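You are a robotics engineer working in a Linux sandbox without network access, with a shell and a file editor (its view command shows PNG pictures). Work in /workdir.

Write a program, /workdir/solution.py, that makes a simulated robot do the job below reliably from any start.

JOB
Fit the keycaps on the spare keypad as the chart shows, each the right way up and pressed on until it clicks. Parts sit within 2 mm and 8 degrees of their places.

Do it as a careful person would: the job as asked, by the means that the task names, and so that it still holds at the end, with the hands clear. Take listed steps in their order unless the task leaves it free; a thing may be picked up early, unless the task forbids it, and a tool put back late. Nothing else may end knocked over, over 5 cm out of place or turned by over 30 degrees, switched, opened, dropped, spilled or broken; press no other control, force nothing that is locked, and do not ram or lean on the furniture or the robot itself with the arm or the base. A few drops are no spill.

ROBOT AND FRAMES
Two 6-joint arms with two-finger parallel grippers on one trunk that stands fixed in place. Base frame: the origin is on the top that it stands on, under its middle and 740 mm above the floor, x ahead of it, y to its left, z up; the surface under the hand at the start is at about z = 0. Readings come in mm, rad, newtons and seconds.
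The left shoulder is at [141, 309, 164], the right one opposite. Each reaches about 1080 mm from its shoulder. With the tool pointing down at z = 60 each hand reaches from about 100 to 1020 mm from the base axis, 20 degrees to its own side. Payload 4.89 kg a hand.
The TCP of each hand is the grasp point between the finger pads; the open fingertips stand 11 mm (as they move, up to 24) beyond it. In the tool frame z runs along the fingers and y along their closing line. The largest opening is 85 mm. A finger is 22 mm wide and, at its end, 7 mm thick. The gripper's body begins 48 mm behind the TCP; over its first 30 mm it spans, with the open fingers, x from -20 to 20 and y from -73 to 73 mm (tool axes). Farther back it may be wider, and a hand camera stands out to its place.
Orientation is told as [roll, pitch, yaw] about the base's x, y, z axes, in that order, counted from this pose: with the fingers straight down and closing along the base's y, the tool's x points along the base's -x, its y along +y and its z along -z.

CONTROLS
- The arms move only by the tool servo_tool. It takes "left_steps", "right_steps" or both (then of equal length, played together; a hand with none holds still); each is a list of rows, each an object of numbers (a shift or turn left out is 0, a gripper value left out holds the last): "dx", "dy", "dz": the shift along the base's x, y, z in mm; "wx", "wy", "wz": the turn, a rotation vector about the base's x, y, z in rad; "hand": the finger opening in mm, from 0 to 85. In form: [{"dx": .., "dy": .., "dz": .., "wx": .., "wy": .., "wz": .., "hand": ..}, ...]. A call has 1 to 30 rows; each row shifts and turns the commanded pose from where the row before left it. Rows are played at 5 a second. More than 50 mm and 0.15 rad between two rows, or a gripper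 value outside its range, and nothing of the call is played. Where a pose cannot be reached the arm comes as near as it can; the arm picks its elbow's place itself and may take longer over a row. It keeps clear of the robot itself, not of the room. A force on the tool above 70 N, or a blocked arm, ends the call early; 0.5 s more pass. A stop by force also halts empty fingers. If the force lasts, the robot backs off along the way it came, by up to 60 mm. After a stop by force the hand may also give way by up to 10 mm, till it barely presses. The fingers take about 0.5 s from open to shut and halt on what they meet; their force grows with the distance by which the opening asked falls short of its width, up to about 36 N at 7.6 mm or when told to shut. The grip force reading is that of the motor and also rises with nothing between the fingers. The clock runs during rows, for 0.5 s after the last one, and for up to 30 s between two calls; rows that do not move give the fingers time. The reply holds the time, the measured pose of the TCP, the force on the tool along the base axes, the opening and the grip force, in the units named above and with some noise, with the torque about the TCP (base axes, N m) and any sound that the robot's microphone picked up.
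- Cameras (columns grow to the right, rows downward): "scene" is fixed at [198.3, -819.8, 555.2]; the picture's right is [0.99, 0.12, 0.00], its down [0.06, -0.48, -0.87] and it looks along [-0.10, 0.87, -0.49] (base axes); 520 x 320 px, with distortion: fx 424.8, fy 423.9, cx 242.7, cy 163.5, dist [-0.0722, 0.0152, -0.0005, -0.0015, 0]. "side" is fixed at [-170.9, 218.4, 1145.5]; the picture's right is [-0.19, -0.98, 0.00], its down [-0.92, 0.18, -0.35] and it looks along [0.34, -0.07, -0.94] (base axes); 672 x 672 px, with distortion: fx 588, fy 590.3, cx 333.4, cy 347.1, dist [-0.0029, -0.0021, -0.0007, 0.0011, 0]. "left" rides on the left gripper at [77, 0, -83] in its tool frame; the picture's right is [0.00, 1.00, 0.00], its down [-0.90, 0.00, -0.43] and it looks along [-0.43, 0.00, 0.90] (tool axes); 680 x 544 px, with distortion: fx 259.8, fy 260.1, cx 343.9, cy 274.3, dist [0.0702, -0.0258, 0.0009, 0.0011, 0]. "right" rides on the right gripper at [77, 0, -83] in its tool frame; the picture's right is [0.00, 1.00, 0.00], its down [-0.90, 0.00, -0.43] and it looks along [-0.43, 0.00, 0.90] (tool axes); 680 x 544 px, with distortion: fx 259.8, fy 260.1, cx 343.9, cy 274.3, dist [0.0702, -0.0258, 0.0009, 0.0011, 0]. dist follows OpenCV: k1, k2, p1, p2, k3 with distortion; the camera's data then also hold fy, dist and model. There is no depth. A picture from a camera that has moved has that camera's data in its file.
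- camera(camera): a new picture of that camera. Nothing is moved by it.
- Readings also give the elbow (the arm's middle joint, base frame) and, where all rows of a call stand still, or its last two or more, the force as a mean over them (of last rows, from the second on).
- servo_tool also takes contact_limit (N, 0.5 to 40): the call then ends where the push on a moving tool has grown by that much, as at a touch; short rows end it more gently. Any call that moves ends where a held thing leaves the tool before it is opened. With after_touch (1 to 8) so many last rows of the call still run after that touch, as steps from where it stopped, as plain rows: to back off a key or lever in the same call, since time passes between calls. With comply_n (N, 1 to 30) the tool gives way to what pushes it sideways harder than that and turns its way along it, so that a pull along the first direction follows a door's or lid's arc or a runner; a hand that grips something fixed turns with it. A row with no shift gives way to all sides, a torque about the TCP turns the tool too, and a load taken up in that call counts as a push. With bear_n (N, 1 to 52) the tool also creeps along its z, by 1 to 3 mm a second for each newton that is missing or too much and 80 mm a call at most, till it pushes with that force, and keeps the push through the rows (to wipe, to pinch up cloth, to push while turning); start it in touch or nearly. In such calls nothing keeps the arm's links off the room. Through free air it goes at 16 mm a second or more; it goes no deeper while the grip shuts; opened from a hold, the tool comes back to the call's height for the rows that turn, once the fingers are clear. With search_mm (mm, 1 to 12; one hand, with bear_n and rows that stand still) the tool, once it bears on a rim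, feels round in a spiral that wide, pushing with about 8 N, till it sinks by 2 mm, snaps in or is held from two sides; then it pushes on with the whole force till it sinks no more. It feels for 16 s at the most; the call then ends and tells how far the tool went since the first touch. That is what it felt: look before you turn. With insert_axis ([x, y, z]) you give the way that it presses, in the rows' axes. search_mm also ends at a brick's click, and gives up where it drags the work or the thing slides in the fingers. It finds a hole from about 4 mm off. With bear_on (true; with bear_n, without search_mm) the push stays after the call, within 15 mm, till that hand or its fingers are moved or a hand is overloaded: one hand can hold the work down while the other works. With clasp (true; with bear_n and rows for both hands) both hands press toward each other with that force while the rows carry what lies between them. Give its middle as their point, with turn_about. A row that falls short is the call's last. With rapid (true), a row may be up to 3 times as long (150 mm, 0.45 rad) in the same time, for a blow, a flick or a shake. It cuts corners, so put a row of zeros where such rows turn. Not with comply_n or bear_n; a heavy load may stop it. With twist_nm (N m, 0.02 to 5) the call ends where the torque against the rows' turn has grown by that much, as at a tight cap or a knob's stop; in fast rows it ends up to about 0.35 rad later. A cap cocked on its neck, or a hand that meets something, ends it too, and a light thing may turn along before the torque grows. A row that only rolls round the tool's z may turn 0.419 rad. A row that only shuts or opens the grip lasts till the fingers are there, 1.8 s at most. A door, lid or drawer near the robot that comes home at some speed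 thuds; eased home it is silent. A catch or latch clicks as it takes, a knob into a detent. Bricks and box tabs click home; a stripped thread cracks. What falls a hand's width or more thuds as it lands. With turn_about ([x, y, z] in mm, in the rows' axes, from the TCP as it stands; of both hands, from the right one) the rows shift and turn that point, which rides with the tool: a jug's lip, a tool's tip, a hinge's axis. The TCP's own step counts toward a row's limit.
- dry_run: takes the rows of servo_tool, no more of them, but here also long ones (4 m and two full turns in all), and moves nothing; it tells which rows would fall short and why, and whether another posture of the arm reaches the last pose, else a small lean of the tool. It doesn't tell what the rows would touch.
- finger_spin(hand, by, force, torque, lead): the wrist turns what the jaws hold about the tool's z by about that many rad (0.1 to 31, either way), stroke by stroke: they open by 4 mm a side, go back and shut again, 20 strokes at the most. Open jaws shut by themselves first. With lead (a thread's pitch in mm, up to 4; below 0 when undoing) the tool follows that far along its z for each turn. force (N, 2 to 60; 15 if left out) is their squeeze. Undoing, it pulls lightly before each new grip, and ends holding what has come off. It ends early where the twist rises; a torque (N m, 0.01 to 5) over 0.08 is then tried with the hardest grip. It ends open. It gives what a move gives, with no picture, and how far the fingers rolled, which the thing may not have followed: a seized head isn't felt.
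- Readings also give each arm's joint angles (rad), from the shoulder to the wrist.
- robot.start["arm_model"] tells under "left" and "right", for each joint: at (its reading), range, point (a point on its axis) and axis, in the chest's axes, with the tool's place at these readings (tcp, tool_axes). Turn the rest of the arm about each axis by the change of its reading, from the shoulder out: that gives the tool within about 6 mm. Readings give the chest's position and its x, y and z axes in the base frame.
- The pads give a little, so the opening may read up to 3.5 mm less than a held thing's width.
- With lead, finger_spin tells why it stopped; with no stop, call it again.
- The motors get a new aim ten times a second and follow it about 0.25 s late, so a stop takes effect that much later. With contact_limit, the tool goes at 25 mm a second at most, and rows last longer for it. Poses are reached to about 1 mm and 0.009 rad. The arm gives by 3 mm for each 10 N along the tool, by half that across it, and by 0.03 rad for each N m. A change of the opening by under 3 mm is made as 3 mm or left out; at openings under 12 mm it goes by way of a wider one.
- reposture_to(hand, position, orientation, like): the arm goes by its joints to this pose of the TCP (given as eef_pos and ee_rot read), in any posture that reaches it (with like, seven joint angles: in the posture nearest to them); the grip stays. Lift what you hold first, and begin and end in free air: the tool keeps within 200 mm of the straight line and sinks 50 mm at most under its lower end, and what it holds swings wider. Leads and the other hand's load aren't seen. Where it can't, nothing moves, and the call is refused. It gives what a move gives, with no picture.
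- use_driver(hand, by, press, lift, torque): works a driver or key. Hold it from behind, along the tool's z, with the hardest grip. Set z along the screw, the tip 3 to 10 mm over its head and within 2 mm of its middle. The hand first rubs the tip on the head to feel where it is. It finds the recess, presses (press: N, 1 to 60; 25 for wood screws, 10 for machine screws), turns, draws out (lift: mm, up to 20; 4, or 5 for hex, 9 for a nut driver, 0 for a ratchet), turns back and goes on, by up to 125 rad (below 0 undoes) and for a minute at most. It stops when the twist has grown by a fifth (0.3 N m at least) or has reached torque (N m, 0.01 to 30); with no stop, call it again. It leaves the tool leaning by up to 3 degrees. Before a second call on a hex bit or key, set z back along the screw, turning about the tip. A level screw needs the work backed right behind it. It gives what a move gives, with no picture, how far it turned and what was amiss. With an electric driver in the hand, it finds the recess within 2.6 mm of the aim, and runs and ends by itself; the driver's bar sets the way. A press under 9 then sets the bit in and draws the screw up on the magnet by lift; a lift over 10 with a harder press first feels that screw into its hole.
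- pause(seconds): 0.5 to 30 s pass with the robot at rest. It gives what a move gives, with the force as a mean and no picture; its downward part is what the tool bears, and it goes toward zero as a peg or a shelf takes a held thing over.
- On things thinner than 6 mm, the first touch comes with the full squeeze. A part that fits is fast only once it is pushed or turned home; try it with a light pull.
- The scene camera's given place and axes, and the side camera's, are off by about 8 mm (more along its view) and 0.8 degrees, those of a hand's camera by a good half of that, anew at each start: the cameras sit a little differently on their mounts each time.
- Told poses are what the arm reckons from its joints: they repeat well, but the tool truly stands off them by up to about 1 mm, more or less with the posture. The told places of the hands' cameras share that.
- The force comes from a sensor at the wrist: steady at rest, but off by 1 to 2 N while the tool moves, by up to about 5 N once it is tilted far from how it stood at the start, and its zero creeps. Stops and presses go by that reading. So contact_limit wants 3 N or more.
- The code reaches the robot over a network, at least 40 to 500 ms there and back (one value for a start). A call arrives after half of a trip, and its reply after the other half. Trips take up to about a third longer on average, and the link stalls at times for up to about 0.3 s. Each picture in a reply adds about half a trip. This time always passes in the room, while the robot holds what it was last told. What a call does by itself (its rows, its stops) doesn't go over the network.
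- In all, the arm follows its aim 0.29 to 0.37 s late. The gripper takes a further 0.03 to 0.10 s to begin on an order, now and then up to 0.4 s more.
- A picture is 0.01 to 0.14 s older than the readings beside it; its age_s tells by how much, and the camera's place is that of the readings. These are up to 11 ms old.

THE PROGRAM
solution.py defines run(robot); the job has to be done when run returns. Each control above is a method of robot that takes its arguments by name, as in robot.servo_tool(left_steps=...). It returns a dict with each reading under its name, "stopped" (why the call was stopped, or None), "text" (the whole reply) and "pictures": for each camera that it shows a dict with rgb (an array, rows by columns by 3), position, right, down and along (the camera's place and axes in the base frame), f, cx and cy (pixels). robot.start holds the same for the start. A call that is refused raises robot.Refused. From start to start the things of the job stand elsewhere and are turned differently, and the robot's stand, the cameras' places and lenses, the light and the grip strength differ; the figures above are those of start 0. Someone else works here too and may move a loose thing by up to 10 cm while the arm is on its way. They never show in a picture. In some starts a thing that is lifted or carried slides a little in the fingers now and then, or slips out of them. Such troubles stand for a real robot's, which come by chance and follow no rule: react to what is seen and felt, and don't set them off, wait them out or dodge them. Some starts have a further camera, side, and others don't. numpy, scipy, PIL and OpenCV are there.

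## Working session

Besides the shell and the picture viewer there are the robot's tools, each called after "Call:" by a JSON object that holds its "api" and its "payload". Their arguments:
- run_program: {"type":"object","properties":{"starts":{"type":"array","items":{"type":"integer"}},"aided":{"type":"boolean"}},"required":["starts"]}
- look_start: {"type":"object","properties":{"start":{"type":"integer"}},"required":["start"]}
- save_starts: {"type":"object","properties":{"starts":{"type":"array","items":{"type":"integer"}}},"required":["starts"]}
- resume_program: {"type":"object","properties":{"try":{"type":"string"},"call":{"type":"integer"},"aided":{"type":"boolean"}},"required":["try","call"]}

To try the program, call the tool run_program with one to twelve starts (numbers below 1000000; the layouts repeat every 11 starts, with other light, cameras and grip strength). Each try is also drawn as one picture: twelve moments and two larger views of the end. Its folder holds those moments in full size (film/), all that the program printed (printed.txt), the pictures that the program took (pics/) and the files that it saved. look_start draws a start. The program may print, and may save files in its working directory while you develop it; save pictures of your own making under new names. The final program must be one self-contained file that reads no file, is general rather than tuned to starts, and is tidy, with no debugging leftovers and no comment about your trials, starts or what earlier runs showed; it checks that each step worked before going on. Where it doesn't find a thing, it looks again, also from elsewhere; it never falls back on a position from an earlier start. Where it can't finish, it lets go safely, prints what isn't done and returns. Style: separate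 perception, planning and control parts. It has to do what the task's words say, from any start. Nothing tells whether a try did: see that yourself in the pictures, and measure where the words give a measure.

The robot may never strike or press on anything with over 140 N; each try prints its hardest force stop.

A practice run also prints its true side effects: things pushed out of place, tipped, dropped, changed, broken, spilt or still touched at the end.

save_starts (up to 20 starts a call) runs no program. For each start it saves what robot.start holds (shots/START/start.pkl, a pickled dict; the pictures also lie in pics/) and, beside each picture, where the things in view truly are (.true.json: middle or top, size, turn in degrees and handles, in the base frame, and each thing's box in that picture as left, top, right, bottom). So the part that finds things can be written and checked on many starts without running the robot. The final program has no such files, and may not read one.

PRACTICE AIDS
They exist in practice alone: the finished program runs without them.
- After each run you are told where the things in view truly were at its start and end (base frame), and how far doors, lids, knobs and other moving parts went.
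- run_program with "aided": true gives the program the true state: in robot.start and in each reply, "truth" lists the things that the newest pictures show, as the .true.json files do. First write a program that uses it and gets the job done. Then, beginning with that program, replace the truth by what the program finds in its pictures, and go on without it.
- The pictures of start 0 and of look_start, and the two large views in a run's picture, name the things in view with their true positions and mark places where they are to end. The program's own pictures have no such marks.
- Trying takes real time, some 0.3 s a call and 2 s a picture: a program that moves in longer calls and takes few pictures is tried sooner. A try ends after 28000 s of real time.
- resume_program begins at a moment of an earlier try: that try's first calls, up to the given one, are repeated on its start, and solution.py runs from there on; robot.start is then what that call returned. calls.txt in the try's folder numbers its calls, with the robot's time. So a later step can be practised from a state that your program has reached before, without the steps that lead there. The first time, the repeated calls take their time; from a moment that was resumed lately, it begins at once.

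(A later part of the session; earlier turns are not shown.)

```bash
cd /workdir; cat src/b5_caps.py src/b6_scene.py src/c_plan.py
```

```text
# ---- The loose caps ----

TABLE_LOW, TABLE_HIGH = np.array([-70.0, -560.0]), np.array([480.0, 520.0])  # where caps are sought
LIKELY, SURE = 0.87, 0.94  # correlations with a legend
DISC = np.array([place for place in grid(range(-9, 10), range(-9, 10)) if np.hypot(*place) < 9.1])
TRIALS = [(name, yaw) for name in NAMES for yaw in np.radians(np.arange(0, 360, 15))]
TRIAL_SHADES = standardised(np.array([legend_shades(name, DISC @ level_frame(0, 0, 0, yaw)[:2, :2], 1.1)
                                      for name, yaw in TRIALS])).astype(np.float32)


@dataclass(eq=False)
class Cap:
    """A cap: the frame is at its middle, and the score tells how well its legend was recognised."""
    name: str
    frame: np.ndarray
    score: float = 1.0

    @property
    def top(self):
        return apply(self.frame, [0, 0, CAP_HEIGHT / 2])

    def distance(self, other):
        return np.linalg.norm(self.frame[:3, 3] - other.frame[:3, 3])


def table_grid(spacing):
    return grid(*(np.arange(low, high, spacing) for low, high in zip(TABLE_LOW, TABLE_HIGH)), [CAP_HEIGHT])


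def legible(camera, points, limit):
    """Which points of the table a camera at that frame shows with pixels under about the limit, in mm."""
    distance = np.linalg.norm(points - camera[:3, 3], axis=-1)
    depth = (points - camera[:3, 3]) @ camera[:3, 2]
    return depth**2 < limit * FOCAL_LENGTH * np.minimum(camera[2, 3] - points[..., 2], depth * depth / distance * 1.3)


def legend_spots(view, scene):
    """Patches of the table that look like a legend: their points, and these points' scores for all trials."""
    def usable(points):
        return (view.project(points)[:, 1] < FINGERTIP_ROW) & legible(view.frame, points, 1.7)

    coarse = table_grid(20)
    coarse = coarse[usable(coarse) & ~np.isnan(view.sample(coarse))]
    if len(coarse) == 0:
        return []
    xs, ys = (np.arange(values.min() - 30, values.max() + 30) for values in coarse.T[:2])
    points = grid(xs, ys, [CAP_HEIGHT]).reshape(len(xs), len(ys), 3)
    light = cv2.GaussianBlur(np.nan_to_num(view.sample(points)), (0, 0), 0.85)
    detail = cv2.GaussianBlur(np.abs(light - cv2.GaussianBlur(light, (0, 0), 2.5)), (0, 0), 3)
    places = np.argwhere(detail[9:-9, 9:-9] > 0.8 + 0.015 * light[9:-9, 9:-9]) + 9
    places = places[usable(points[tuple(places.T)])]

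    def scores(chosen):
        around = chosen[:, None] + DISC.astype(int)
        return standardised(light[around[..., 0], around[..., 1]]).astype(np.float32) @ TRIAL_SHADES.T

    best = np.zeros(light.shape, np.float32)
    for chunk in np.array_split(places, 1 + len(places) // 10_000):
        best[tuple(chunk.T)] = scores(chunk).max(1, initial=0)
    peaks = np.argwhere((best > 0.8) & (best == cv2.dilate(best, np.ones((17, 17)))))
    peaks = peaks[scene.in_sight(view.frame[:3, 3], points[tuple(peaks.T)])]
    nearby = (places[np.abs(places - peak).max(1) <= 6] for peak in peaks)
    return [(points[tuple(chosen.T)], scores(chosen)) for chosen in nearby]


def find_caps(view, scene):
    """The caps that stand upright on the table."""
    caps = []
    for tops, scores in legend_spots(view, scene):
        readings = {}
        for trial in np.argsort(-scores.max(0))[:8]:
            (name, yaw), top = TRIALS[trial], tops[scores[:, trial].argmax()]
            if name not in readings and scores[:, trial].max() > scores.max() - 0.1:
                start = level_frame(*top[:2], CAP_HEIGHT / 2, yaw)
                fit = pattern_as_seen(name, view, top).refine([view], start, (0, 1, 5))
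                readings[name] = Cap(name, *fit)
        caps.append(max(readings.values(), key=lambda cap: cap.score))
    return [cap for cap in caps if cap.score > LIKELY]


def match_cap(view, expected, reach):
    """The cap that shows its legend within reach of where it is expected, at the same height and turn."""
    pattern = pattern_as_seen(expected.name, view, expected.top)
    shifts = np.arange(-reach, reach + 0.1)
    start, _ = pattern.search(view, expected.frame @ level_frames(grid(shifts, shifts, [0], [0])))
    return Cap(expected.name, *pattern.refine([view], start, (0, 1, 5)))


# =============================================================================
# The scene
# =============================================================================

class Scene:
    """What is known of the things on the table."""

    def __init__(self):
        self.keypad = None
        self.chart = None
        self.cells = {}
        self.loose = []

    def seat(self, name):
        """Frame of a cap that is fitted in its place."""
        return self.keypad @ frame([*PITCH * cell_offset(*self.cells[name]), FITTED_TOP - CAP_HEIGHT / 2])

    def note(self, caps):
        """Takes in caps just seen, in place of what was known of their places and names."""
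        for cap in caps:
            if cap.score > SURE:
                self.loose = [old for old in self.loose if old.name != cap.name or old.score <= SURE]
            rivals = [old for old in self.loose if old.distance(cap) < 16]
            if cap.score > SURE or all(old.score < cap.score for old in rivals):
                self.loose = [old for old in self.loose if old not in rivals] + [cap]

    def forget(self, cap):
        self.loose = [old for old in self.loose if old is not cap]

    @staticmethod
    def bases_distance(points, top):
        return np.min([column_distance(points, *(ARM_BASE * mirror)[:2], 75, top) for mirror in MIRROR.values()], 0)

    @staticmethod
    def mast_distance(points):
        """Distance from the robot's camera mast: its foot, its plate and its pole."""
        return np.min([
            column_distance(points, 0, 0, 51, 40),
            column_distance(points, 0, 0, 44, 80),
            box_distance(points, (-125, -28, 79), (75, 28, 98)),
            segment_distance(points, np.array([0, 0, 98.0]), np.array([-200, 0, 920.0])) - 22,
        ], 0)

    def chart_distance(self, points):
        """Distance from the chart with its stand; until it is found, from wherever it might be."""
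        if self.chart is None:
            return box_distance(points, (240, -450, 0), (700, 350, 270))
        board = apply(inverse(self.chart), points)
        return np.max([board[..., 2], np.abs(board[..., 0]) - CHART_WIDTH / 2,
                       points[..., 2] - CHART_FOOT - CHART_LENGTH * np.sin(CHART_LEAN)], 0)

    def keypad_distance(self, points):
        if self.keypad is None:
            return points[..., 2] - FITTED_TOP
        local = apply(inverse(self.keypad), points)
        return np.min([box_distance(local, low, high) for low, high in KEYPAD_BOXES], 0)

    def in_sight(self, eye, points):
        """Which points are not hidden from the eye by the robot's fixed parts, the keypad or the chart."""
        way = eye + np.linspace(0.05, 0.95, 19)[:, None, None] * (points - eye)
        gaps = [self.mast_distance(way), self.bases_distance(way, 220), self.keypad_distance(way), self.chart_distance(way)]
        return np.min(gaps, (0, 1)) > 1

    def caps_distance(self, points, spare=None):
        distance = np.full(points.shape[:-1], 100.0)
        flat = points.reshape(-1, 3)
        for cap in self.loose:
            if cap is not spare and box_distance(cap.frame[:3, 3], flat.min(0), flat.max(0)) < 50:
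                half = cap_size(cap.name) / 2
                distance = np.minimum(distance, box_distance(apply(inverse(cap.frame), points), -half, half))
        return distance


# =============================================================================
# Planning
# =============================================================================

UPPER_ARM, FOREARM, WRIST_SIDE, WRIST_AHEAD, WRIST_TO_TCP = 425.0, 392.0, 134.0, 100.0, 242.0
JOINT_LOW = np.array([-2.93, -1.6, 0.2, -1.1, -2.9, -3.0])
JOINT_HIGH = np.array([2.93, 1.9, 2.82, 4.7, 2.9, 3.0])
GRIP_DEPTH = 5.5  # of the fingertips below a cap's top: they do not fit between the keys
APPROACH = 40.0  # from where a cap is looked at to where it is gripped
HOVER = 22.0  # of a carried cap over its fitted height
UP = np.array([0.0, 0.0, 1.0])


def solve_arm(hand, poses):
    """Joint angles for tool poses, and the links as capsules (start, end, radius).

    The yaw of a pose is not wrapped: it also tells how far the wrist is wound.
    A pose out of reach gets angles outside the joints' ranges.
    """
    mirror = MIRROR[hand]
    axes = tool_axes(poses)
    tool_x, tool_z = axes[:, :, 0] * mirror, axes[:, :, 2] * mirror
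    wrist = poses[:, :3] * mirror - WRIST_TO_TCP * tool_z - ARM_BASE
    radius = np.maximum(np.hypot(wrist[:, 0], wrist[:, 1]), WRIST_SIDE)
    pan = wrap(np.arctan2(wrist[:, 1], wrist[:, 0]) - np.arcsin(WRIST_SIDE / radius))
    ahead = np.stack([np.cos(pan), np.sin(pan), 0 * pan], 1)
    side = np.cross(UP, ahead)
    lean = np.arctan2(-(tool_z * ahead).sum(1), -tool_z[:, 2])
    link = ahead * np.cos(lean)[:, None] - UP * np.sin(lean)[:, None]
    knee = wrist - WRIST_AHEAD * link
    out, high = (knee * ahead).sum(1), knee[:, 2]
    bend = np.arccos(np.clip((out**2 + high**2 - UPPER_ARM**2 - FOREARM**2) / (2 * UPPER_ARM * FOREARM), -1, 1))
    lift = np.arctan2(out, high) - np.arctan2(FOREARM * np.sin(bend), UPPER_ARM + FOREARM * np.cos(bend))
    wound = pan - mirror[1] * poses[:, 5]
    spin = wound + wrap(np.arctan2((np.cross(tool_x, link) * tool_z).sum(1), -(link * tool_x).sum(1)) - wound)
    joints = np.stack([pan, lift, bend, lift + bend - lean, np.arccos((tool_z * side).sum(1)), spin], 1)
    elbow = UPPER_ARM * (ahead * np.sin(lift)[:, None] + UP * np.cos(lift)[:, None])
    links = {
        "column": (0 * side - 100 * UP, 0 * side + 20 * UP, 60),
        "shoulder": (38 * side, 158 * side, 60),
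        "upper arm": (138 * side, 138 * side + 0.94 * elbow, 50),
        "elbow": (elbow + 27 * side, elbow + 147 * side, 55),
        "forearm": (elbow + 7 * side, knee - 127 * side, 40),
        "wrist 1": (knee - 147 * side, knee - 7 * side, 40),
        "wrist 2": (knee - 10 * link, wrist + 10 * link, 40),
    }
    return joints, {name: ((a + ARM_BASE) * mirror, (b + ARM_BASE) * mirror, r) for name, (a, b, r) in links.items()}


def unwound(hand, poses):
    """The same poses with their yaw counted so that the wrist is wound least."""
    spin = solve_arm(hand, poses)[0][:, 5]
    return np.column_stack([poses[:, :5], poses[:, 5] + MIRROR[hand][1] * (spin - wrap(spin))])


def travel(start, goals):
    """A measure of the way between poses that counts height and turns too."""
    return np.linalg.norm((goals - start) * [1, 1, 2, 150, 150, 60], axis=-1)


def swung_out(hand, pan):
    """Pose high over the table with the arm turned on its base by pan."""
    c, s, mirror = np.cos(pan), np.sin(pan), MIRROR[hand]
    place = ARM_BASE + [400 * c - WRIST_SIDE * s, 400 * s + WRIST_SIDE * c, 236]
    return make_pose(*(place * mirror), yaw=mirror[1] * pan)


def tip_reach(opening):
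    """How far the fingertips, which swing on links, stand beyond the TCP."""
    return TIP_REACH - 57.2 + np.sqrt(57.5**2 - (opening / 2 - 5.7) ** 2)


def finger_points(opening):
    """Points on the outline of both fingers, in the tool's frame."""
    tip = tip_reach(opening)
    return np.array([(x, sign * (opening / 2 + y), tip - back)
                     for back in (0, 5, 15, 26, 37) for y in (0, 12.5 if back else 7.5)
                     for x in (-11, -4, 4, 11) for sign in (-1, 1)])


def gripper_spheres(opening):
    """Middles and radii of spheres that cover the gripper behind its fingers, with its camera."""
    half = opening / 2
    spheres = [(0, 0, z, 41) for z in range(-115, -270, -30)] + [(82, 0, -94, 20), (55, 0, -110, 9)]
    for sign in (-1, 1):
        spheres += [(-45, 8 * sign, z, 18) for z in (-88, -105)]
        spheres += [(0, sign * y, z, 11) for y, z in np.linspace((half + 22, -24), (56 + half / 6, -64), 4)]
        spheres += [(x, sign * y, z, 10) for x in (-10, 10) for y, z in np.linspace((half + 6, -18), (14, -62), 4)]
        spheres += [(0, sign * 46, -72, 11), (0, sign * 24, -80, 21)]
    spheres = np.array(spheres, float)
    return spheres[:, :3], spheres[:, 3]


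def cap_points(name):
    half = cap_size(name) / 2
    return grid(*(np.linspace(-h, h, 2 + int(h // 8)) for h in half))


def sweep(start, end):
    """Closely spaced poses from one pose to another."""
    change = end - start
    count = max(np.linalg.norm(change[:3]) / 7, np.linalg.norm(change[3:]) / 0.06)
    return np.linspace(start, end, int(count) + 2)


def look_poses(point, yaws, pitches, distances, spots):
    """Poses whose camera has the point at one of the spots (right, down, per unit of depth) and distances."""
    rows = grid(yaws, pitches, distances, range(len(spots)))
    poses = np.column_stack([np.zeros((len(rows), 4)), rows[:, 1], rows[:, 0]])
    rays = np.column_stack([spots, np.ones(len(spots))])[rows[:, 3].astype(int)]
    in_tool = apply(CAMERA_IN_TOOL, rays * rows[:, 2:3] / np.linalg.norm(rays, axis=1, keepdims=True))
    poses[:, :3] = point - np.einsum("nij,nj->ni", tool_axes(poses), in_tool)
    return poses


@dataclass
class Load:
    """A cap in the fingers and its frame in the tool's."""
    name: str
    frame: np.ndarray

    def poses(self, frames):
        """Tool poses that bring the cap to the frames."""
        return tool_poses(frames @ inverse(self.frame))


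@dataclass
class Grasp:
    """A way to take a cap. A direct one holds it so that it can be fitted; the awkwardness of a plain one is 0."""
    pose: np.ndarray
    width: float
    opening: float
    awkwardness: float
    direct: bool


class Planner:
    """Tells how much room one arm has among the things of the scene, and finds ways for it."""

    def __init__(self, scene, hand, idle_pose):
        self.scene, self.hand = scene, hand
        self.idle = solve_arm("left" if hand == "right" else "right", idle_pose[None])[1]
        self.random = np.random.default_rng(0)

    def room(self, poses, opening, load=None, spare=None, touching=False):
        """For each pose the least clearance beyond the safety margins; below 0 it is too tight.

        The spare cap is no obstacle; when touching, nothing low is one for the fingers.
        """
        poses = np.atleast_2d(poses)
        joints, links = solve_arm(self.hand, poses)
        turn = tool_axes(poses).transpose(0, 2, 1)
        middles, radii = gripper_spheres(opening)
        fine = finger_points(opening)
        if load is not None:
            fine = np.vstack([fine, apply(load.frame, cap_points(load.name))])
        fine, gripper = (points @ turn + poses[:, None, :3] for points in (fine, middles))

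        def beads(name, count):
            start, end, radius = links[name]
            return np.linspace(start, end, count).transpose(1, 0, 2), np.full(count, radius)

        def joined(*groups):
            return np.concatenate([g[0] for g in groups], 1), np.concatenate([g[1] for g in groups])

        def from_links(points, chosen):
            return np.min([segment_distance(points, a[:, None], b[:, None]) - r for a, b, r in chosen], 0)

        hand = joined((fine[:, ::3], np.zeros(fine[:, ::3].shape[1])), (gripper, radii))
        wrist = joined(beads("wrist 1", 5), beads("wrist 2", 5))
        whole = joined(hand, wrist, beads("forearm", 10), beads("elbow", 3), beads("upper arm", 9))
        own = [links[name] for name in ("column", "shoulder", "upper arm")]
        gaps = [
            300 * np.minimum(joints - JOINT_LOW, JOINT_HIGH - joints),
            from_links(hand[0], own) - hand[1] - 26,
            from_links(wrist[0], own) - wrist[1] - 40,
            self.scene.bases_distance(hand[0], 100) - hand[1] - 18,
            from_links(whole[0], self.idle.values()) - whole[1] - 20,
            self.scene.mast_distance(whole[0]) - whole[1] - 5,
            self.scene.chart_distance(whole[0]) - whole[1] - 12,
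            self.scene.keypad_distance(gripper) - radii - 5,
            gripper[..., 2] - radii - CAP_HEIGHT - 4,
        ]
        room = np.min([gap.min(1) for gap in gaps], 0)
        low = fine[..., 2].min(1) < FITTED_TOP + 2 * CAP_HEIGHT
        if low.any() and not touching:
            near = np.minimum(self.scene.keypad_distance(fine[low]), self.scene.caps_distance(fine[low], spare))
            room[low] = np.minimum(room[low], near.min(1) - 1)
        return room

    def grasps(self, cap):
        """Ways in which this arm can take the cap, plainest first."""
        direct = self._grasps(cap, grid(range(4), [0], [0], [0, -6, 6], [12, 5]), True)
        direct = [grasp for grasp in direct if self.can_fit(Load(cap.name, inverse(tool_frame(grasp.pose)) @ cap.frame))]
        leaning = grid(range(4), [0, -15, 15, -22, 22, -30, 30, -45, 45], [0, -12, 12], [0, -6, 6, -11, 11], [12, 5])
        return direct if len(direct) > 3 else direct + self._grasps(cap, leaning, False)

    def _grasps(self, cap, choices, direct):
        """The grasps that have room, of rows of quarter turns, pitch, roll, offset along the pads and spare opening."""
        quarter, pitch, roll, offset, spare = choices.T
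        poses = np.zeros((len(choices), 6))
        poses[:, 3:] = np.column_stack([np.radians(roll), np.radians(pitch), yaw_of(cap.frame) + quarter * np.pi / 2])
        width = cap_size(cap.name)[1 - quarter.astype(int) % 2]
        dip = 11 * np.abs(np.sin(poses[:, 4])) + (width + spare + 15) / 2 * np.abs(np.sin(poses[:, 3]))
        poses[:, :2] = cap.frame[:2, 3] + offset[:, None] * np.column_stack([np.cos(poses[:, 5]), np.sin(poses[:, 5])])
        poses[:, 2] = np.where(dip > 0, 2.5 + dip, CAP_HEIGHT - GRIP_DEPTH)
        poses = unwound(self.hand, backed(poses, tip_reach(width)[:, None]))
        room = np.zeros(len(poses))
        for opening in np.unique(width + spare):
            chosen = width + spare == opening
            room[chosen] = np.min([self.room(backed(poses[chosen], way), opening, spare=cap)
                                   for way in (0, APPROACH / 2, APPROACH)], 0)
        awkwardness = (np.abs(pitch) + 2.5 * np.abs(roll) + 2 * np.abs(offset) + 8 * (spare < 10) + 6 * (width > CAP_WIDTH)
                       + 3 * np.maximum(5 - room, 0) + (0 if direct else 40))
        return [Grasp(poses[i], width[i], width[i] + spare[i], awkwardness[i], direct)
                for i in np.argsort(awkwardness) if room[i] > 0]

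    def can_fit(self, load):
        over_seat = frame([0, 0, HOVER]) @ self.scene.seat(load.name)
        hover = unwound(self.hand, load.poses(over_seat[None]))[0]
        return self.room(np.array([hover, raised(hover, -HOVER)]), CAP_WIDTH + 6, touching=True).min() > 0

    def rests(self, load, start):
        """Poses that set the carried cap down on a free spot where it can be taken plainly, nearest first."""
        spots = grid(np.arange(40, 400, 30), np.arange(-330, 331, 30), [CAP_HEIGHT / 2])
        free = np.minimum(self.scene.caps_distance(spots), self.scene.keypad_distance(spots))
        spots = spots[free > 30 + cap_size(load.name).max() / 2]
        plain = np.array([self.room(unwound(self.hand, np.column_stack([spots + 25 * UP, np.tile([0, 0, yaw], (len(spots), 1))])), 32)
                          for yaw in np.arange(4) * np.pi / 2])
        spots = spots[np.sort(plain, 0)[1] > 8]
        places = np.column_stack([np.repeat(spots, 4, 0), np.tile(np.arange(4) * np.pi / 2, len(spots))])
        poses = unwound(self.hand, load.poses(level_frames(places)))
        poses = poses[np.argsort(travel(start, poses))]
        return poses[np.min([self.room(backed(poses, way), 55, load) for way in (0, APPROACH)], 0) > 4]

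    def lookouts(self, points, interest, start):
        """Poses high over the table that show the most interesting points, best first."""
        uniform = self.random.uniform
        poses = uniform((0, -420, 90, 0, -0.3, -np.pi), (400, 420, 230, 0, 0.5, np.pi), (700, 6))
        poses = unwound(self.hand, poses)
        poses = poses[self.room(poses, 34) > 10]
        cameras = [tool_frame(pose) @ CAMERA_IN_TOOL for pose in poses]
        shown = np.array([in_free_field(camera, points) & legible(camera, points, 1.2) for camera in cameras])
        effort = 1 + travel(start, poses) / 1500
        best = np.argsort(-(shown @ interest) / effort)[:25]
        gain = [interest[shown[i]] @ self.scene.in_sight(cameras[i][:3, 3], points[shown[i]]) / effort[i] for i in best]
        return poses[best[np.argsort(gain)[::-1]]]

    def route(self, start, goal, opening, load=None, caution=0.0):
        """Poses to pass on the way to the goal, from a lazily checked roadmap; None if there is no way."""
        def room(poses):
            return self.room(poses, opening, load)

        def passable(a, b, room_a, room_b):
            poses = sweep(a, b)
            travelled = np.linspace(0, 1, len(poses)) * travel(a, b)
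            wanted = np.minimum(min(room_a, 4) - 0.5 + travelled / 20, min(room_b, 4) - 0.5 + travelled[::-1] / 20)
            return (room(poses) >= np.minimum(wanted, 3) + caution * (travelled > 30) * (travelled[::-1] > 30)).all()

        nodes = np.array([start, goal])
        for count in (0, 120, 500):
            nodes = np.vstack([nodes[:2], self._waypoints(start, goal, count)])
            rooms = room(nodes)
            keep = (rooms > 4 + caution) | (np.arange(len(nodes)) < 2)
            nodes, rooms = nodes[keep], rooms[keep]
            cost = travel(nodes[:, None], nodes) + 40
            checked = set()
            for _ in range(count + 1):
                before = dijkstra(cost, indices=0, return_predecessors=True)[1]
                if before[1] < 0:
                    break
                path = [1]
                while path[0] != 0:
                    path.insert(0, before[path[0]])
                for a, b in zip(path, path[1:]):
                    if (a, b) not in checked and not passable(nodes[a], nodes[b], rooms[a], rooms[b]):
                        cost[a, b] = cost[b, a] = 0
                        break
                    checked.add((a, b))
                else:
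                    return list(nodes[path[1:]])
        return None

    def _waypoints(self, start, goal, count):
        """Random poses, half of them near the straight way and half anywhere over the work area."""
        uniform = self.random.uniform
        ends = self.random.choice([0, 0, 1, 1, 0.25, 0.5, 0.75], (count, 1))
        poses = start + ends * (goal - start)
        poses[:, :2] += self.random.normal(size=(count, 2)) * uniform(10, 120, (count, 1))
        poses[:, 2] += self.random.choice([0, 0, 20, 60, 150], count)
        poses[1::2, :2] = uniform((100, -350), (380, 350), (count // 2, 2))
        poses[1::4, 2] = uniform(min(start[2], goal[2]), 400, len(poses[1::4]))
        poses[::3, 5] = start[5] + self.random.choice([0, 0.5, 1], len(poses[::3])) * (goal[5] - start[5])
        return poses
```

```bash
cd /workdir; cat src/d_control.py src/e_job.py
```

```text
# =============================================================================
# Control
# =============================================================================

ROW_KEYS = ("dx", "dy", "dz", "wx", "wy", "wz")
ROWS_PER_CALL = 30
GATE_PAN, PARKED_PAN = -0.5, -2.8


class Blocked(Exception):
    """The arm met something where it expected free air."""


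class Dropped(Exception):
    """The carried cap left the fingers."""


def eased(start, end, step):
    """Poses of a straight move that eases in and out, at most step mm apart, and a rest at its end."""
    change = end - start
    count = int(np.ceil(max(np.linalg.norm(change[:3]), 310 * np.abs(change[3:]).sum(), 1e-6) / step))
    return start + np.r_[0, np.arange(count) + 0.5, count, count][:, None] / count * change


def rows_along(poses):
    axes = tool_axes(poses)
    turns = Rotation.from_matrix(axes[1:] @ axes[:-1].transpose(0, 2, 1)).as_rotvec()
    return [dict(zip(ROW_KEYS, map(float, row))) for row in np.hstack([np.diff(poses[:, :3], axis=0), turns])]


class Arm:
    """Drives one arm with its gripper and its camera."""

    def __init__(self, robot, hand, scene):
        self.robot, self.hand = robot, hand
        other = "left" if hand == "right" else "right"
        self.planner = Planner(scene, hand, swung_out(other, PARKED_PAN))
        self.reply = robot.start
        self.mount = np.eye(4)
        self.opening = 85.0
        self.load = None
        self.keypad = None
        self.clicks = 0

    def reading(self, name):
        return self.reply[f"{self.hand}_{name}"]

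    @property
    def pose(self):
        pose = np.append(self.reading("eef_pos"), self.reading("ee_rot"))
        joints = self.reading("joint angles")
        wound = MIRROR[self.hand][1] * (joints[0] - joints[-1])
        pose[5] = wound + wrap(pose[5] - wound)
        return pose

    def look(self):
        return View(self.robot.camera(camera=self.hand)["pictures"][self.hand], self.mount)

    def play(self, rows, **options):
        """Plays rows; False if a force stopped them."""
        self.reply = self.robot.servo_tool(**{f"{self.hand}_steps": rows}, **options)
        self.clicks += sum(word in str(self.reply.get("heard")) for word in ("snap", "click"))
        if self.load is not None and self.reading("width") < self.opening - 5:
            raise Dropped(self.reply["stopped"])
        return not self.reply["stopped"]

    def grip(self, opening):
        """Asks for an opening and returns the one that the fingers came to."""
        self.play([{"hand": float(opening)}])
        self.opening = max(self.reading("width"), 0.0)
        return self.opening

    def allows(self, rows):
        return not any("fall short" in key for key in self.robot.dry_run(**{f"{self.hand}_steps": rows}))

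    def can_reach(self, goal):
        return self.allows(rows_along(np.linspace(self.pose, goal, 5)))

    def follow(self, poses):
        """Moves through free air; False if the robot would not go all the way."""
        rows = rows_along(poses)
        for first in range(0, len(rows), ROWS_PER_CALL):
            part = rows[first:first + ROWS_PER_CALL]
            if not self.allows(part):
                return False
            if not self.play(part):
                raise Blocked(self.reply["stopped"])
        return True

    def line(self, goal, step=42.0):
        return self.follow(eased(self.pose, goal, step))

    def feel(self, goal, step, force):
        """Moves straight and slowly until it is there (True) or touches something (False)."""
        count = int(min(np.ceil(np.linalg.norm((goal - self.pose)[:3]) / step), ROWS_PER_CALL - 1))
        return self.play(rows_along(np.linspace(self.pose, goal, max(count, 1) + 1)) + [{}], contact_limit=force)

    def settle(self, goal):
        """Takes out what is left of the error after a move."""
        for _ in range(3):
            error = goal - self.pose
            if np.abs(error[:3]).max() < 0.25 and np.abs(error[3:]).max() < 0.008:
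                return
            self.play(rows_along(eased(self.pose, goal, 10)))

    def go(self, goal):
        """Moves to a pose around whatever is in the way; False if there is no way."""
        for caution in (0, 12, 30):
            route = self.planner.route(self.pose, goal, self.opening, self.load, caution)
            if route is None:
                return False
            if all(self.line(via, self._step_to(via)) for via in route):
                return True
        return False

    def go_near(self, poses):
        """Moves to the nearest of the poses that can be reached with room to spare."""
        poses = unwound(self.hand, poses)
        room = self.planner.room(poses, self.opening, self.load)
        cost = travel(self.pose, poses) + 10 * np.maximum(15 - room, 0)
        return any(self.go(poses[i]) for i in np.argsort(np.where(room > 3, cost, np.inf))[:min(4, (room > 3).sum())])

    def _step_to(self, goal):
        room = self.planner.room(sweep(self.pose, goal), self.opening, self.load)
        return 42.0 if room.min() > 10 and self.load is None else 25.0

    def swing(self, start, end):
        """Turns the whole arm on its base, high over the table."""
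        pans = np.append(np.linspace(start, end, int(abs(end - start) / 0.09) + 2), end)
        poses = np.array([swung_out(self.hand, pan) for pan in pans])
        return self.line(poses[0]) and self.follow(poses)


# =============================================================================
# The job
# =============================================================================

CALIBRATION_VIEWS = (  # quarter turns, pitch, distance and spot in the picture
    (0, 0.0, 190, (0.0, -0.3)), (1, 0.0, 130, (0.25, -0.2)), (1, -0.3, 150, (-0.3, -0.5)),
    (2, 0.0, 190, (-0.5, -0.2)), (3, 0.0, 130, (-0.2, -0.4)), (3, 0.35, 170, (0.4, -0.2)),
)
FEELING_OFFSETS = np.vstack([[0, 0], 1.5 * np.eye(2), -1.5 * np.eye(2), 1.8 * SQUARE])
STIFFNESS = 2.7  # N for each mm that the tool is asked to go deeper
PRESS_FORCES = (26, 40, 52, 60)
TRIES_PER_CAP = 8


class Failure(Exception):
    """The job cannot go on."""


class Job:
    """One arm works at a time, while the other stands turned away from the table."""

    def __init__(self, robot):
        self.scene = Scene()
        self.arms = {hand: Arm(robot, hand, self.scene) for hand in ("right", "left")}
        self.arm = self.arms["right"]
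        self.missing = set(NAMES)
        self.tries = dict.fromkeys(NAMES, 0)

    def run(self):
        self.make_room()
        self.study_chart()
        self.find_keypad()
        self.calibrate()
        self.study_chart()
        self.survey()
        for turn in range(6):
            self.change_arms()
            if self.arm.keypad is None:
                self.calibrate()
            self.work(choosy=turn == 0)
            if not self.missing:
                self.inspect()
            if not self.missing:
                return

    # ---- Setting up ----

    def make_room(self):
        for arm in self.arms.values():
            arm.line(raised(arm.pose, swung_out(arm.hand, 0)[2] - arm.pose[2]))
            arm.grip(32)
        idle = self.arms["left"]
        if not idle.swing(min(GATE_PAN, idle.reading("joint angles")[0]), PARKED_PAN):
            raise Failure("the left arm cannot be turned away")

    def change_arms(self):
        leaving = self.arm
        if not (leaving.go(swung_out(leaving.hand, GATE_PAN)) and leaving.swing(GATE_PAN, PARKED_PAN)):
            raise Failure(f"the {leaving.hand} arm cannot be turned away")
        self.arm = self.other_arm()
        if not self.arm.swing(PARKED_PAN, GATE_PAN):
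            raise Failure(f"the {self.arm.hand} arm cannot be brought in")
        if self.arm.keypad is not None:
            self.scene.keypad = self.arm.keypad

    def other_arm(self):
        return next(arm for arm in self.arms.values() if arm is not self.arm)

    def study_chart(self):
        if self.scene.chart is not None:
            self.chart_view.frame = self.chart_view.told @ self.arm.mount
            self.scene.chart, _ = find_chart(self.chart_view)
            return
        for x, y in ((230, -30), (180, -180), (180, 140), (150, 0)):
            if self.arm.go(make_pose(x, y, 350, pitch=-0.7)):
                self.chart_view = self.arm.look()
                board, score = find_chart(self.chart_view)
                cells, worst = read_chart(self.chart_view, board)
                if score > 0.8 and worst > 0.7:
                    self.scene.chart, self.scene.cells = board, cells
                    return
        raise Failure("the chart cannot be read")

    def find_keypad(self):
        for y in (0, 200, -200):
            if self.arm.go_near(look_poses([180, y, 30], [-0.5, 0, 0.5, np.pi], [0], [300], [(0, -0.3)])):
                field, score = find_key_field(self.arm.look(), level_frame(180, y, 0, 0), 160, np.pi / 4)
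                if score > 0.9:
                    self.field = level_frame(*field[:2, 3], 0, yaw_of(field))
                    return
        raise Failure("the keypad was not found")

    def calibrate(self):
        """Finds the keypad and the camera's true mount together, from several looks at the bare stems."""
        arm, views = self.arm, []
        middle = self.field[:3, 3] + [0, 0, STEM_TOP]
        for farther in (1.0, 1.25):
            for quarter, pitch, distance, spot in CALIBRATION_VIEWS:
                yaws = quarter * np.pi / 2 + np.array([-0.4, 0, 0.4])
                if arm.go_near(look_poses(middle, yaws, [pitch], [distance * farther], [spot])):
                    views.append(arm.look())
            keypad, arm.mount, misfit = calibrate(views, self.field)
            if misfit < 0.6:
                for view in views:
                    view.frame = view.told @ arm.mount
                arm.keypad = self.scene.keypad = face_the_reader(views, keypad)
                trace("CAL", arm.hand, arm.keypad[:2, 3], np.degrees(yaw_of(arm.keypad)), misfit)
                return
        raise Failure("the keypad cannot be measured")

    # ---- Finding caps ----

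    def look_for_caps(self):
        view = self.arm.look()
        caps = [cap for cap in find_caps(view, self.scene) if cap.name in self.missing or cap.score < SURE]
        self.scene.note(caps)
        return view, caps

    def unseen(self):
        return self.missing - {cap.name for cap in self.scene.loose}

    def survey(self, around=(150, 0), spread=350, looks=6):
        """Looks over the table, first around a place, until every missing cap is known."""
        points = table_grid(25)
        points = points[self.scene.in_sight(np.array([150, 0, 600.0]), points)]
        interest = 1 / (1 + (np.linalg.norm(points[:, :2] - around, axis=1) / spread) ** 4)
        for _ in range(looks):
            if not self.unseen():
                return
            if any(self.arm.go(pose) for pose in self.arm.planner.lookouts(points, interest, self.arm.pose)[:4]):
                view, _ = self.look_for_caps()
                shown = in_free_field(view.frame, points) & legible(view.frame, points, 1.2)
                interest[shown & self.scene.in_sight(view.frame[:3, 3], points)] *= 0.05
                trace("survey", self.arm.pose, "unseen", sorted(self.unseen()))

    # ---- Moving caps ----

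    def work(self, choosy):
        """Fits the caps that this arm can take; a choosy arm leaves those that suit the other one better."""
        passed = []
        while self.missing:
            if self.unseen():
                self.survey()
            cap = self.next_cap(choosy, passed)
            if cap is None:
                return
            self.tries[cap.name] += 1
            try:
                if not self.handle(cap):
                    passed.append(cap.frame[:3, 3])
            except Dropped as trouble:
                trace("DROPPED", trouble, self.arm.pose)
                self.arm.load = None
                self.arm.grip(32)
                self.survey(self.arm.pose[:2], 80, 3)

    def next_cap(self, choosy, passed):
        def awkwardness(arm, cap):
            return min((grasp.awkwardness for grasp in arm.planner.grasps(cap)), default=np.inf)

        waiting = [cap for cap in self.scene.loose if self.tries[cap.name] < TRIES_PER_CAP
                   and all(np.linalg.norm(cap.frame[:3, 3] - place) > 8 for place in passed)]
        waiting.sort(key=lambda cap: np.linalg.norm(cap.frame[:2, 3] - self.scene.keypad[:2, 3]))
        best = (np.inf, None)
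        for cap in waiting:
            own = awkwardness(self.arm, cap)
            if own < 10:
                return cap
            if own < best[0] and not (choosy and own > awkwardness(self.other_arm(), cap)):
                best = (own, cap)
        return best[1]

    def handle(self, cap):
        """Takes a cap to its stem or to a better spot; False if this arm cannot get at it."""
        found = self.approach(cap)
        if found is None:
            return False
        cap, grasp = found
        if cap is not None and self.take(cap, grasp):
            if not (grasp.direct and cap.score > SURE and self.fit()):
                self.set_down()
        return True

    def approach(self, cap):
        """Brings the open hand over the cap and finds it anew from close by."""
        arm, fresh = self.arm, False
        for _ in range(4):
            grasps = sorted(arm.planner.grasps(cap), key=lambda g: g.awkwardness + travel(arm.pose, backed(g.pose, APPROACH)) / 25)
            for grasp in grasps[:10]:
                over = backed(grasp.pose, APPROACH)
                near = fresh and travel(arm.pose, over) < 25
                if not fresh and not self.shows_well(over, cap):
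                    break
                if abs(arm.opening - grasp.opening) > 2:
                    arm.grip(grasp.opening)
                if arm.go(over) and arm.can_reach(grasp.pose):
                    if near or (fresh and not self.shows_well(over, cap)):
                        return cap, grasp
                    break
            else:
                return None
            if not self.shows_well(arm.pose, cap):
                poses = look_poses(cap.top, np.arange(12) * np.pi / 6, [-0.3, 0, 0.3, 0.6], [140, 190], [(0, -0.05), (-0.5, -0.3), (0.5, -0.3)])
                if not arm.go_near(poses[[self.shows_well(pose, cap) for pose in poses]]):
                    return None
            _, caps = self.look_for_caps()
            self.scene.forget(cap)
            cap = next((seen for seen in caps if seen.distance(cap) < 16), None)
            if cap is None:
                trace("not there")
                return None, None
            self.scene.loose = [old for old in self.scene.loose if old.distance(cap) > 16] + [cap]
            fresh = True
        return None

    def shows_well(self, pose, cap):
        camera = tool_frame(pose) @ CAMERA_IN_TOOL
        corners = apply(cap.frame, np.column_stack([SQUARE * 12, np.full(4, CAP_HEIGHT / 2)]))
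        return (in_free_field(camera, cap.top) and legible(camera, cap.top, 0.95)
                and self.scene.in_sight(camera[:3, 3], corners).all())

    def take(self, cap, grasp):
        arm = self.arm
        over = backed(grasp.pose, APPROACH)
        if arm.feel(grasp.pose, 4, 6):
            arm.settle(grasp.pose)
            held = inverse(tool_frame(arm.pose)) @ cap.frame
            held[1, 3] = 0
            width = arm.grip(0)
            trace("take", cap.name, round(cap.score, 3), cap.frame[:2, 3], "grasp", np.degrees(grasp.pose[3:]), grasp.direct, round(grasp.awkwardness), "width", width, arm.reply["clock"])
            if abs(width - grasp.width) < 3.5:
                self.scene.forget(cap)
                arm.load = Load(cap.name, held)
                arm.line(raised(over, 10) if grasp.direct else over, 25)
                return True
            arm.grip(grasp.opening)
        else:
            trace("touched on the way down", cap.name, arm.pose)
        arm.line(over, 25)
        return False

    def set_down(self):
        """Puts the carried cap on a free spot, from which it can be taken anew."""
        arm = self.arm
        for rest in arm.planner.rests(arm.load, arm.pose)[:8]:
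            if arm.go(backed(rest, APPROACH)) and arm.can_reach(rest):
                arm.feel(backed(rest, 12), 4, 5) and arm.feel(raised(rest, -1), 1.5, 4)
                cap = Cap(arm.load.name, level_frame(*(tool_frame(rest) @ arm.load.frame)[:3, 3], yaw_of(tool_frame(rest) @ arm.load.frame)))
                trace("set down", cap.name, cap.frame[:2, 3], arm.pose[2] - rest[2])
                arm.load = None
                arm.grip(arm.opening + 10)
                arm.line(backed(rest, APPROACH), 25)
                self.scene.note([cap])
                return
        raise Failure("there is no place to put a cap down")

    # ---- Fitting ----

    def fit(self):
        """Puts the carried cap on its stem and presses it home; False if it is still in the fingers."""
        arm, name = self.arm, self.arm.load.name
        seat = self.scene.seat(name)

        def over_seat(height):
            pose = unwound(arm.hand, arm.load.poses((frame([0, 0, height]) @ seat)[None]))[0]
            return pose * [1, 1, 1, 0, 0, 1]

        if not arm.go(over_seat(HOVER)):
            return False
        view = arm.look()
        tool = view.told @ inverse(CAMERA_IN_TOOL)
        tool = tool_frame(arm.pose)
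        expected = Cap(name, tool @ arm.load.frame)
        seen = match_cap(view, expected, 4)
        shift = (inverse(tool) @ seen.frame - arm.load.frame)[:3, 3]
        trace("  in hand", shift, round(np.degrees(wrap(yaw_of(seen.frame) - yaw_of(expected.frame))), 1), round(seen.score, 3), "F", arm.reading("contact_force"))
        if seen.score < LIKELY or np.abs(shift).max() > 1.5:
            return False
        arm.load.frame[0, 3] += shift[0] / 2
        clicks = arm.clicks
        on_top = STEM_TOP + CAP_HEIGHT - FITTED_TOP
        for offset in FEELING_OFFSETS:
            aside = np.r_[offset, 0, 0, 0, 0]
            arm.line(over_seat(on_top + 2) + aside, 10)
            arm.settle(over_seat(on_top + 2) + aside)
            free = arm.feel(over_seat(GRIP_DEPTH + 1) + aside, 1, 4)
            depth = over_seat(on_top)[2] - arm.pose[2]
            trace("  insert", offset, free, round(depth, 1), (arm.pose - over_seat(0))[:2], "F", arm.reading("contact_force"))
            if depth > 2:
                break
        else:
            arm.line(over_seat(HOVER), 10)
            return False
        arm.load = None
        arm.grip(arm.opening + 6)
        if self.press(name, clicks):
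            self.missing.discard(name)
        return True

    def press(self, name, clicks):
        """Presses on a cap with the shut fingers, harder and harder, until it clicks."""
        arm = self.arm
        home = np.r_[self.scene.seat(name)[:2, 3], FITTED_TOP + TIP_REACH, 0, 0, arm.pose[5]]
        arm.line(raised(arm.pose, 14), 15)
        arm.grip(0)
        arm.feel(raised(home, -2), 1.5, 4)
        touch = arm.pose[2] - home[2]
        note = []
        if touch < 4:
            for force in PRESS_FORCES:
                if arm.clicks > clicks and note:
                    break
                deeper = (force - arm.reading("contact_force")[2]) / STIFFNESS
                arm.play([{"dz": -deeper / 4}] * 4 + [{}])
                note.append((arm.reading("contact_force")[2], round(arm.pose[2] - home[2], 1), arm.reply.get("heard")))
        trace("  press", round(touch, 1), note, arm.reply["clock"])
        arm.play([{"dz": 10.0}] * 4)
        return arm.clicks > clicks

    def inspect(self):
        """Looks at the keypad, and counts a cap as missing unless its legend shows in its place."""
        middle = self.scene.keypad[:3, 3] + [0, 0, FITTED_TOP]
        self.arm.go_near(look_poses(middle, np.arange(8) * np.pi / 4, [0, 0.2], [150], [(0, -0.35)]))
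        view = self.arm.look()
        out = []
        for name in NAMES:
            expected = Cap(name, self.scene.seat(name))
            seen = match_cap(view, expected, 2)
            out.append(f"{name}:{seen.score:.2f}/{seen.distance(expected):.1f}")
        trace("inspect", *out)


def trace(*words):
    np.set_printoptions(precision=1, suppress=True, linewidth=200)
    with open("trace.txt", "a") as file:
        print(*words, file=file)


def run(robot):
    job = Job(robot)
    try:
        job.run()
    except (Failure, Blocked, robot.Refused) as trouble:
        print("Stopped:", trouble)
    print("Not fitted:", sorted(job.missing))
```

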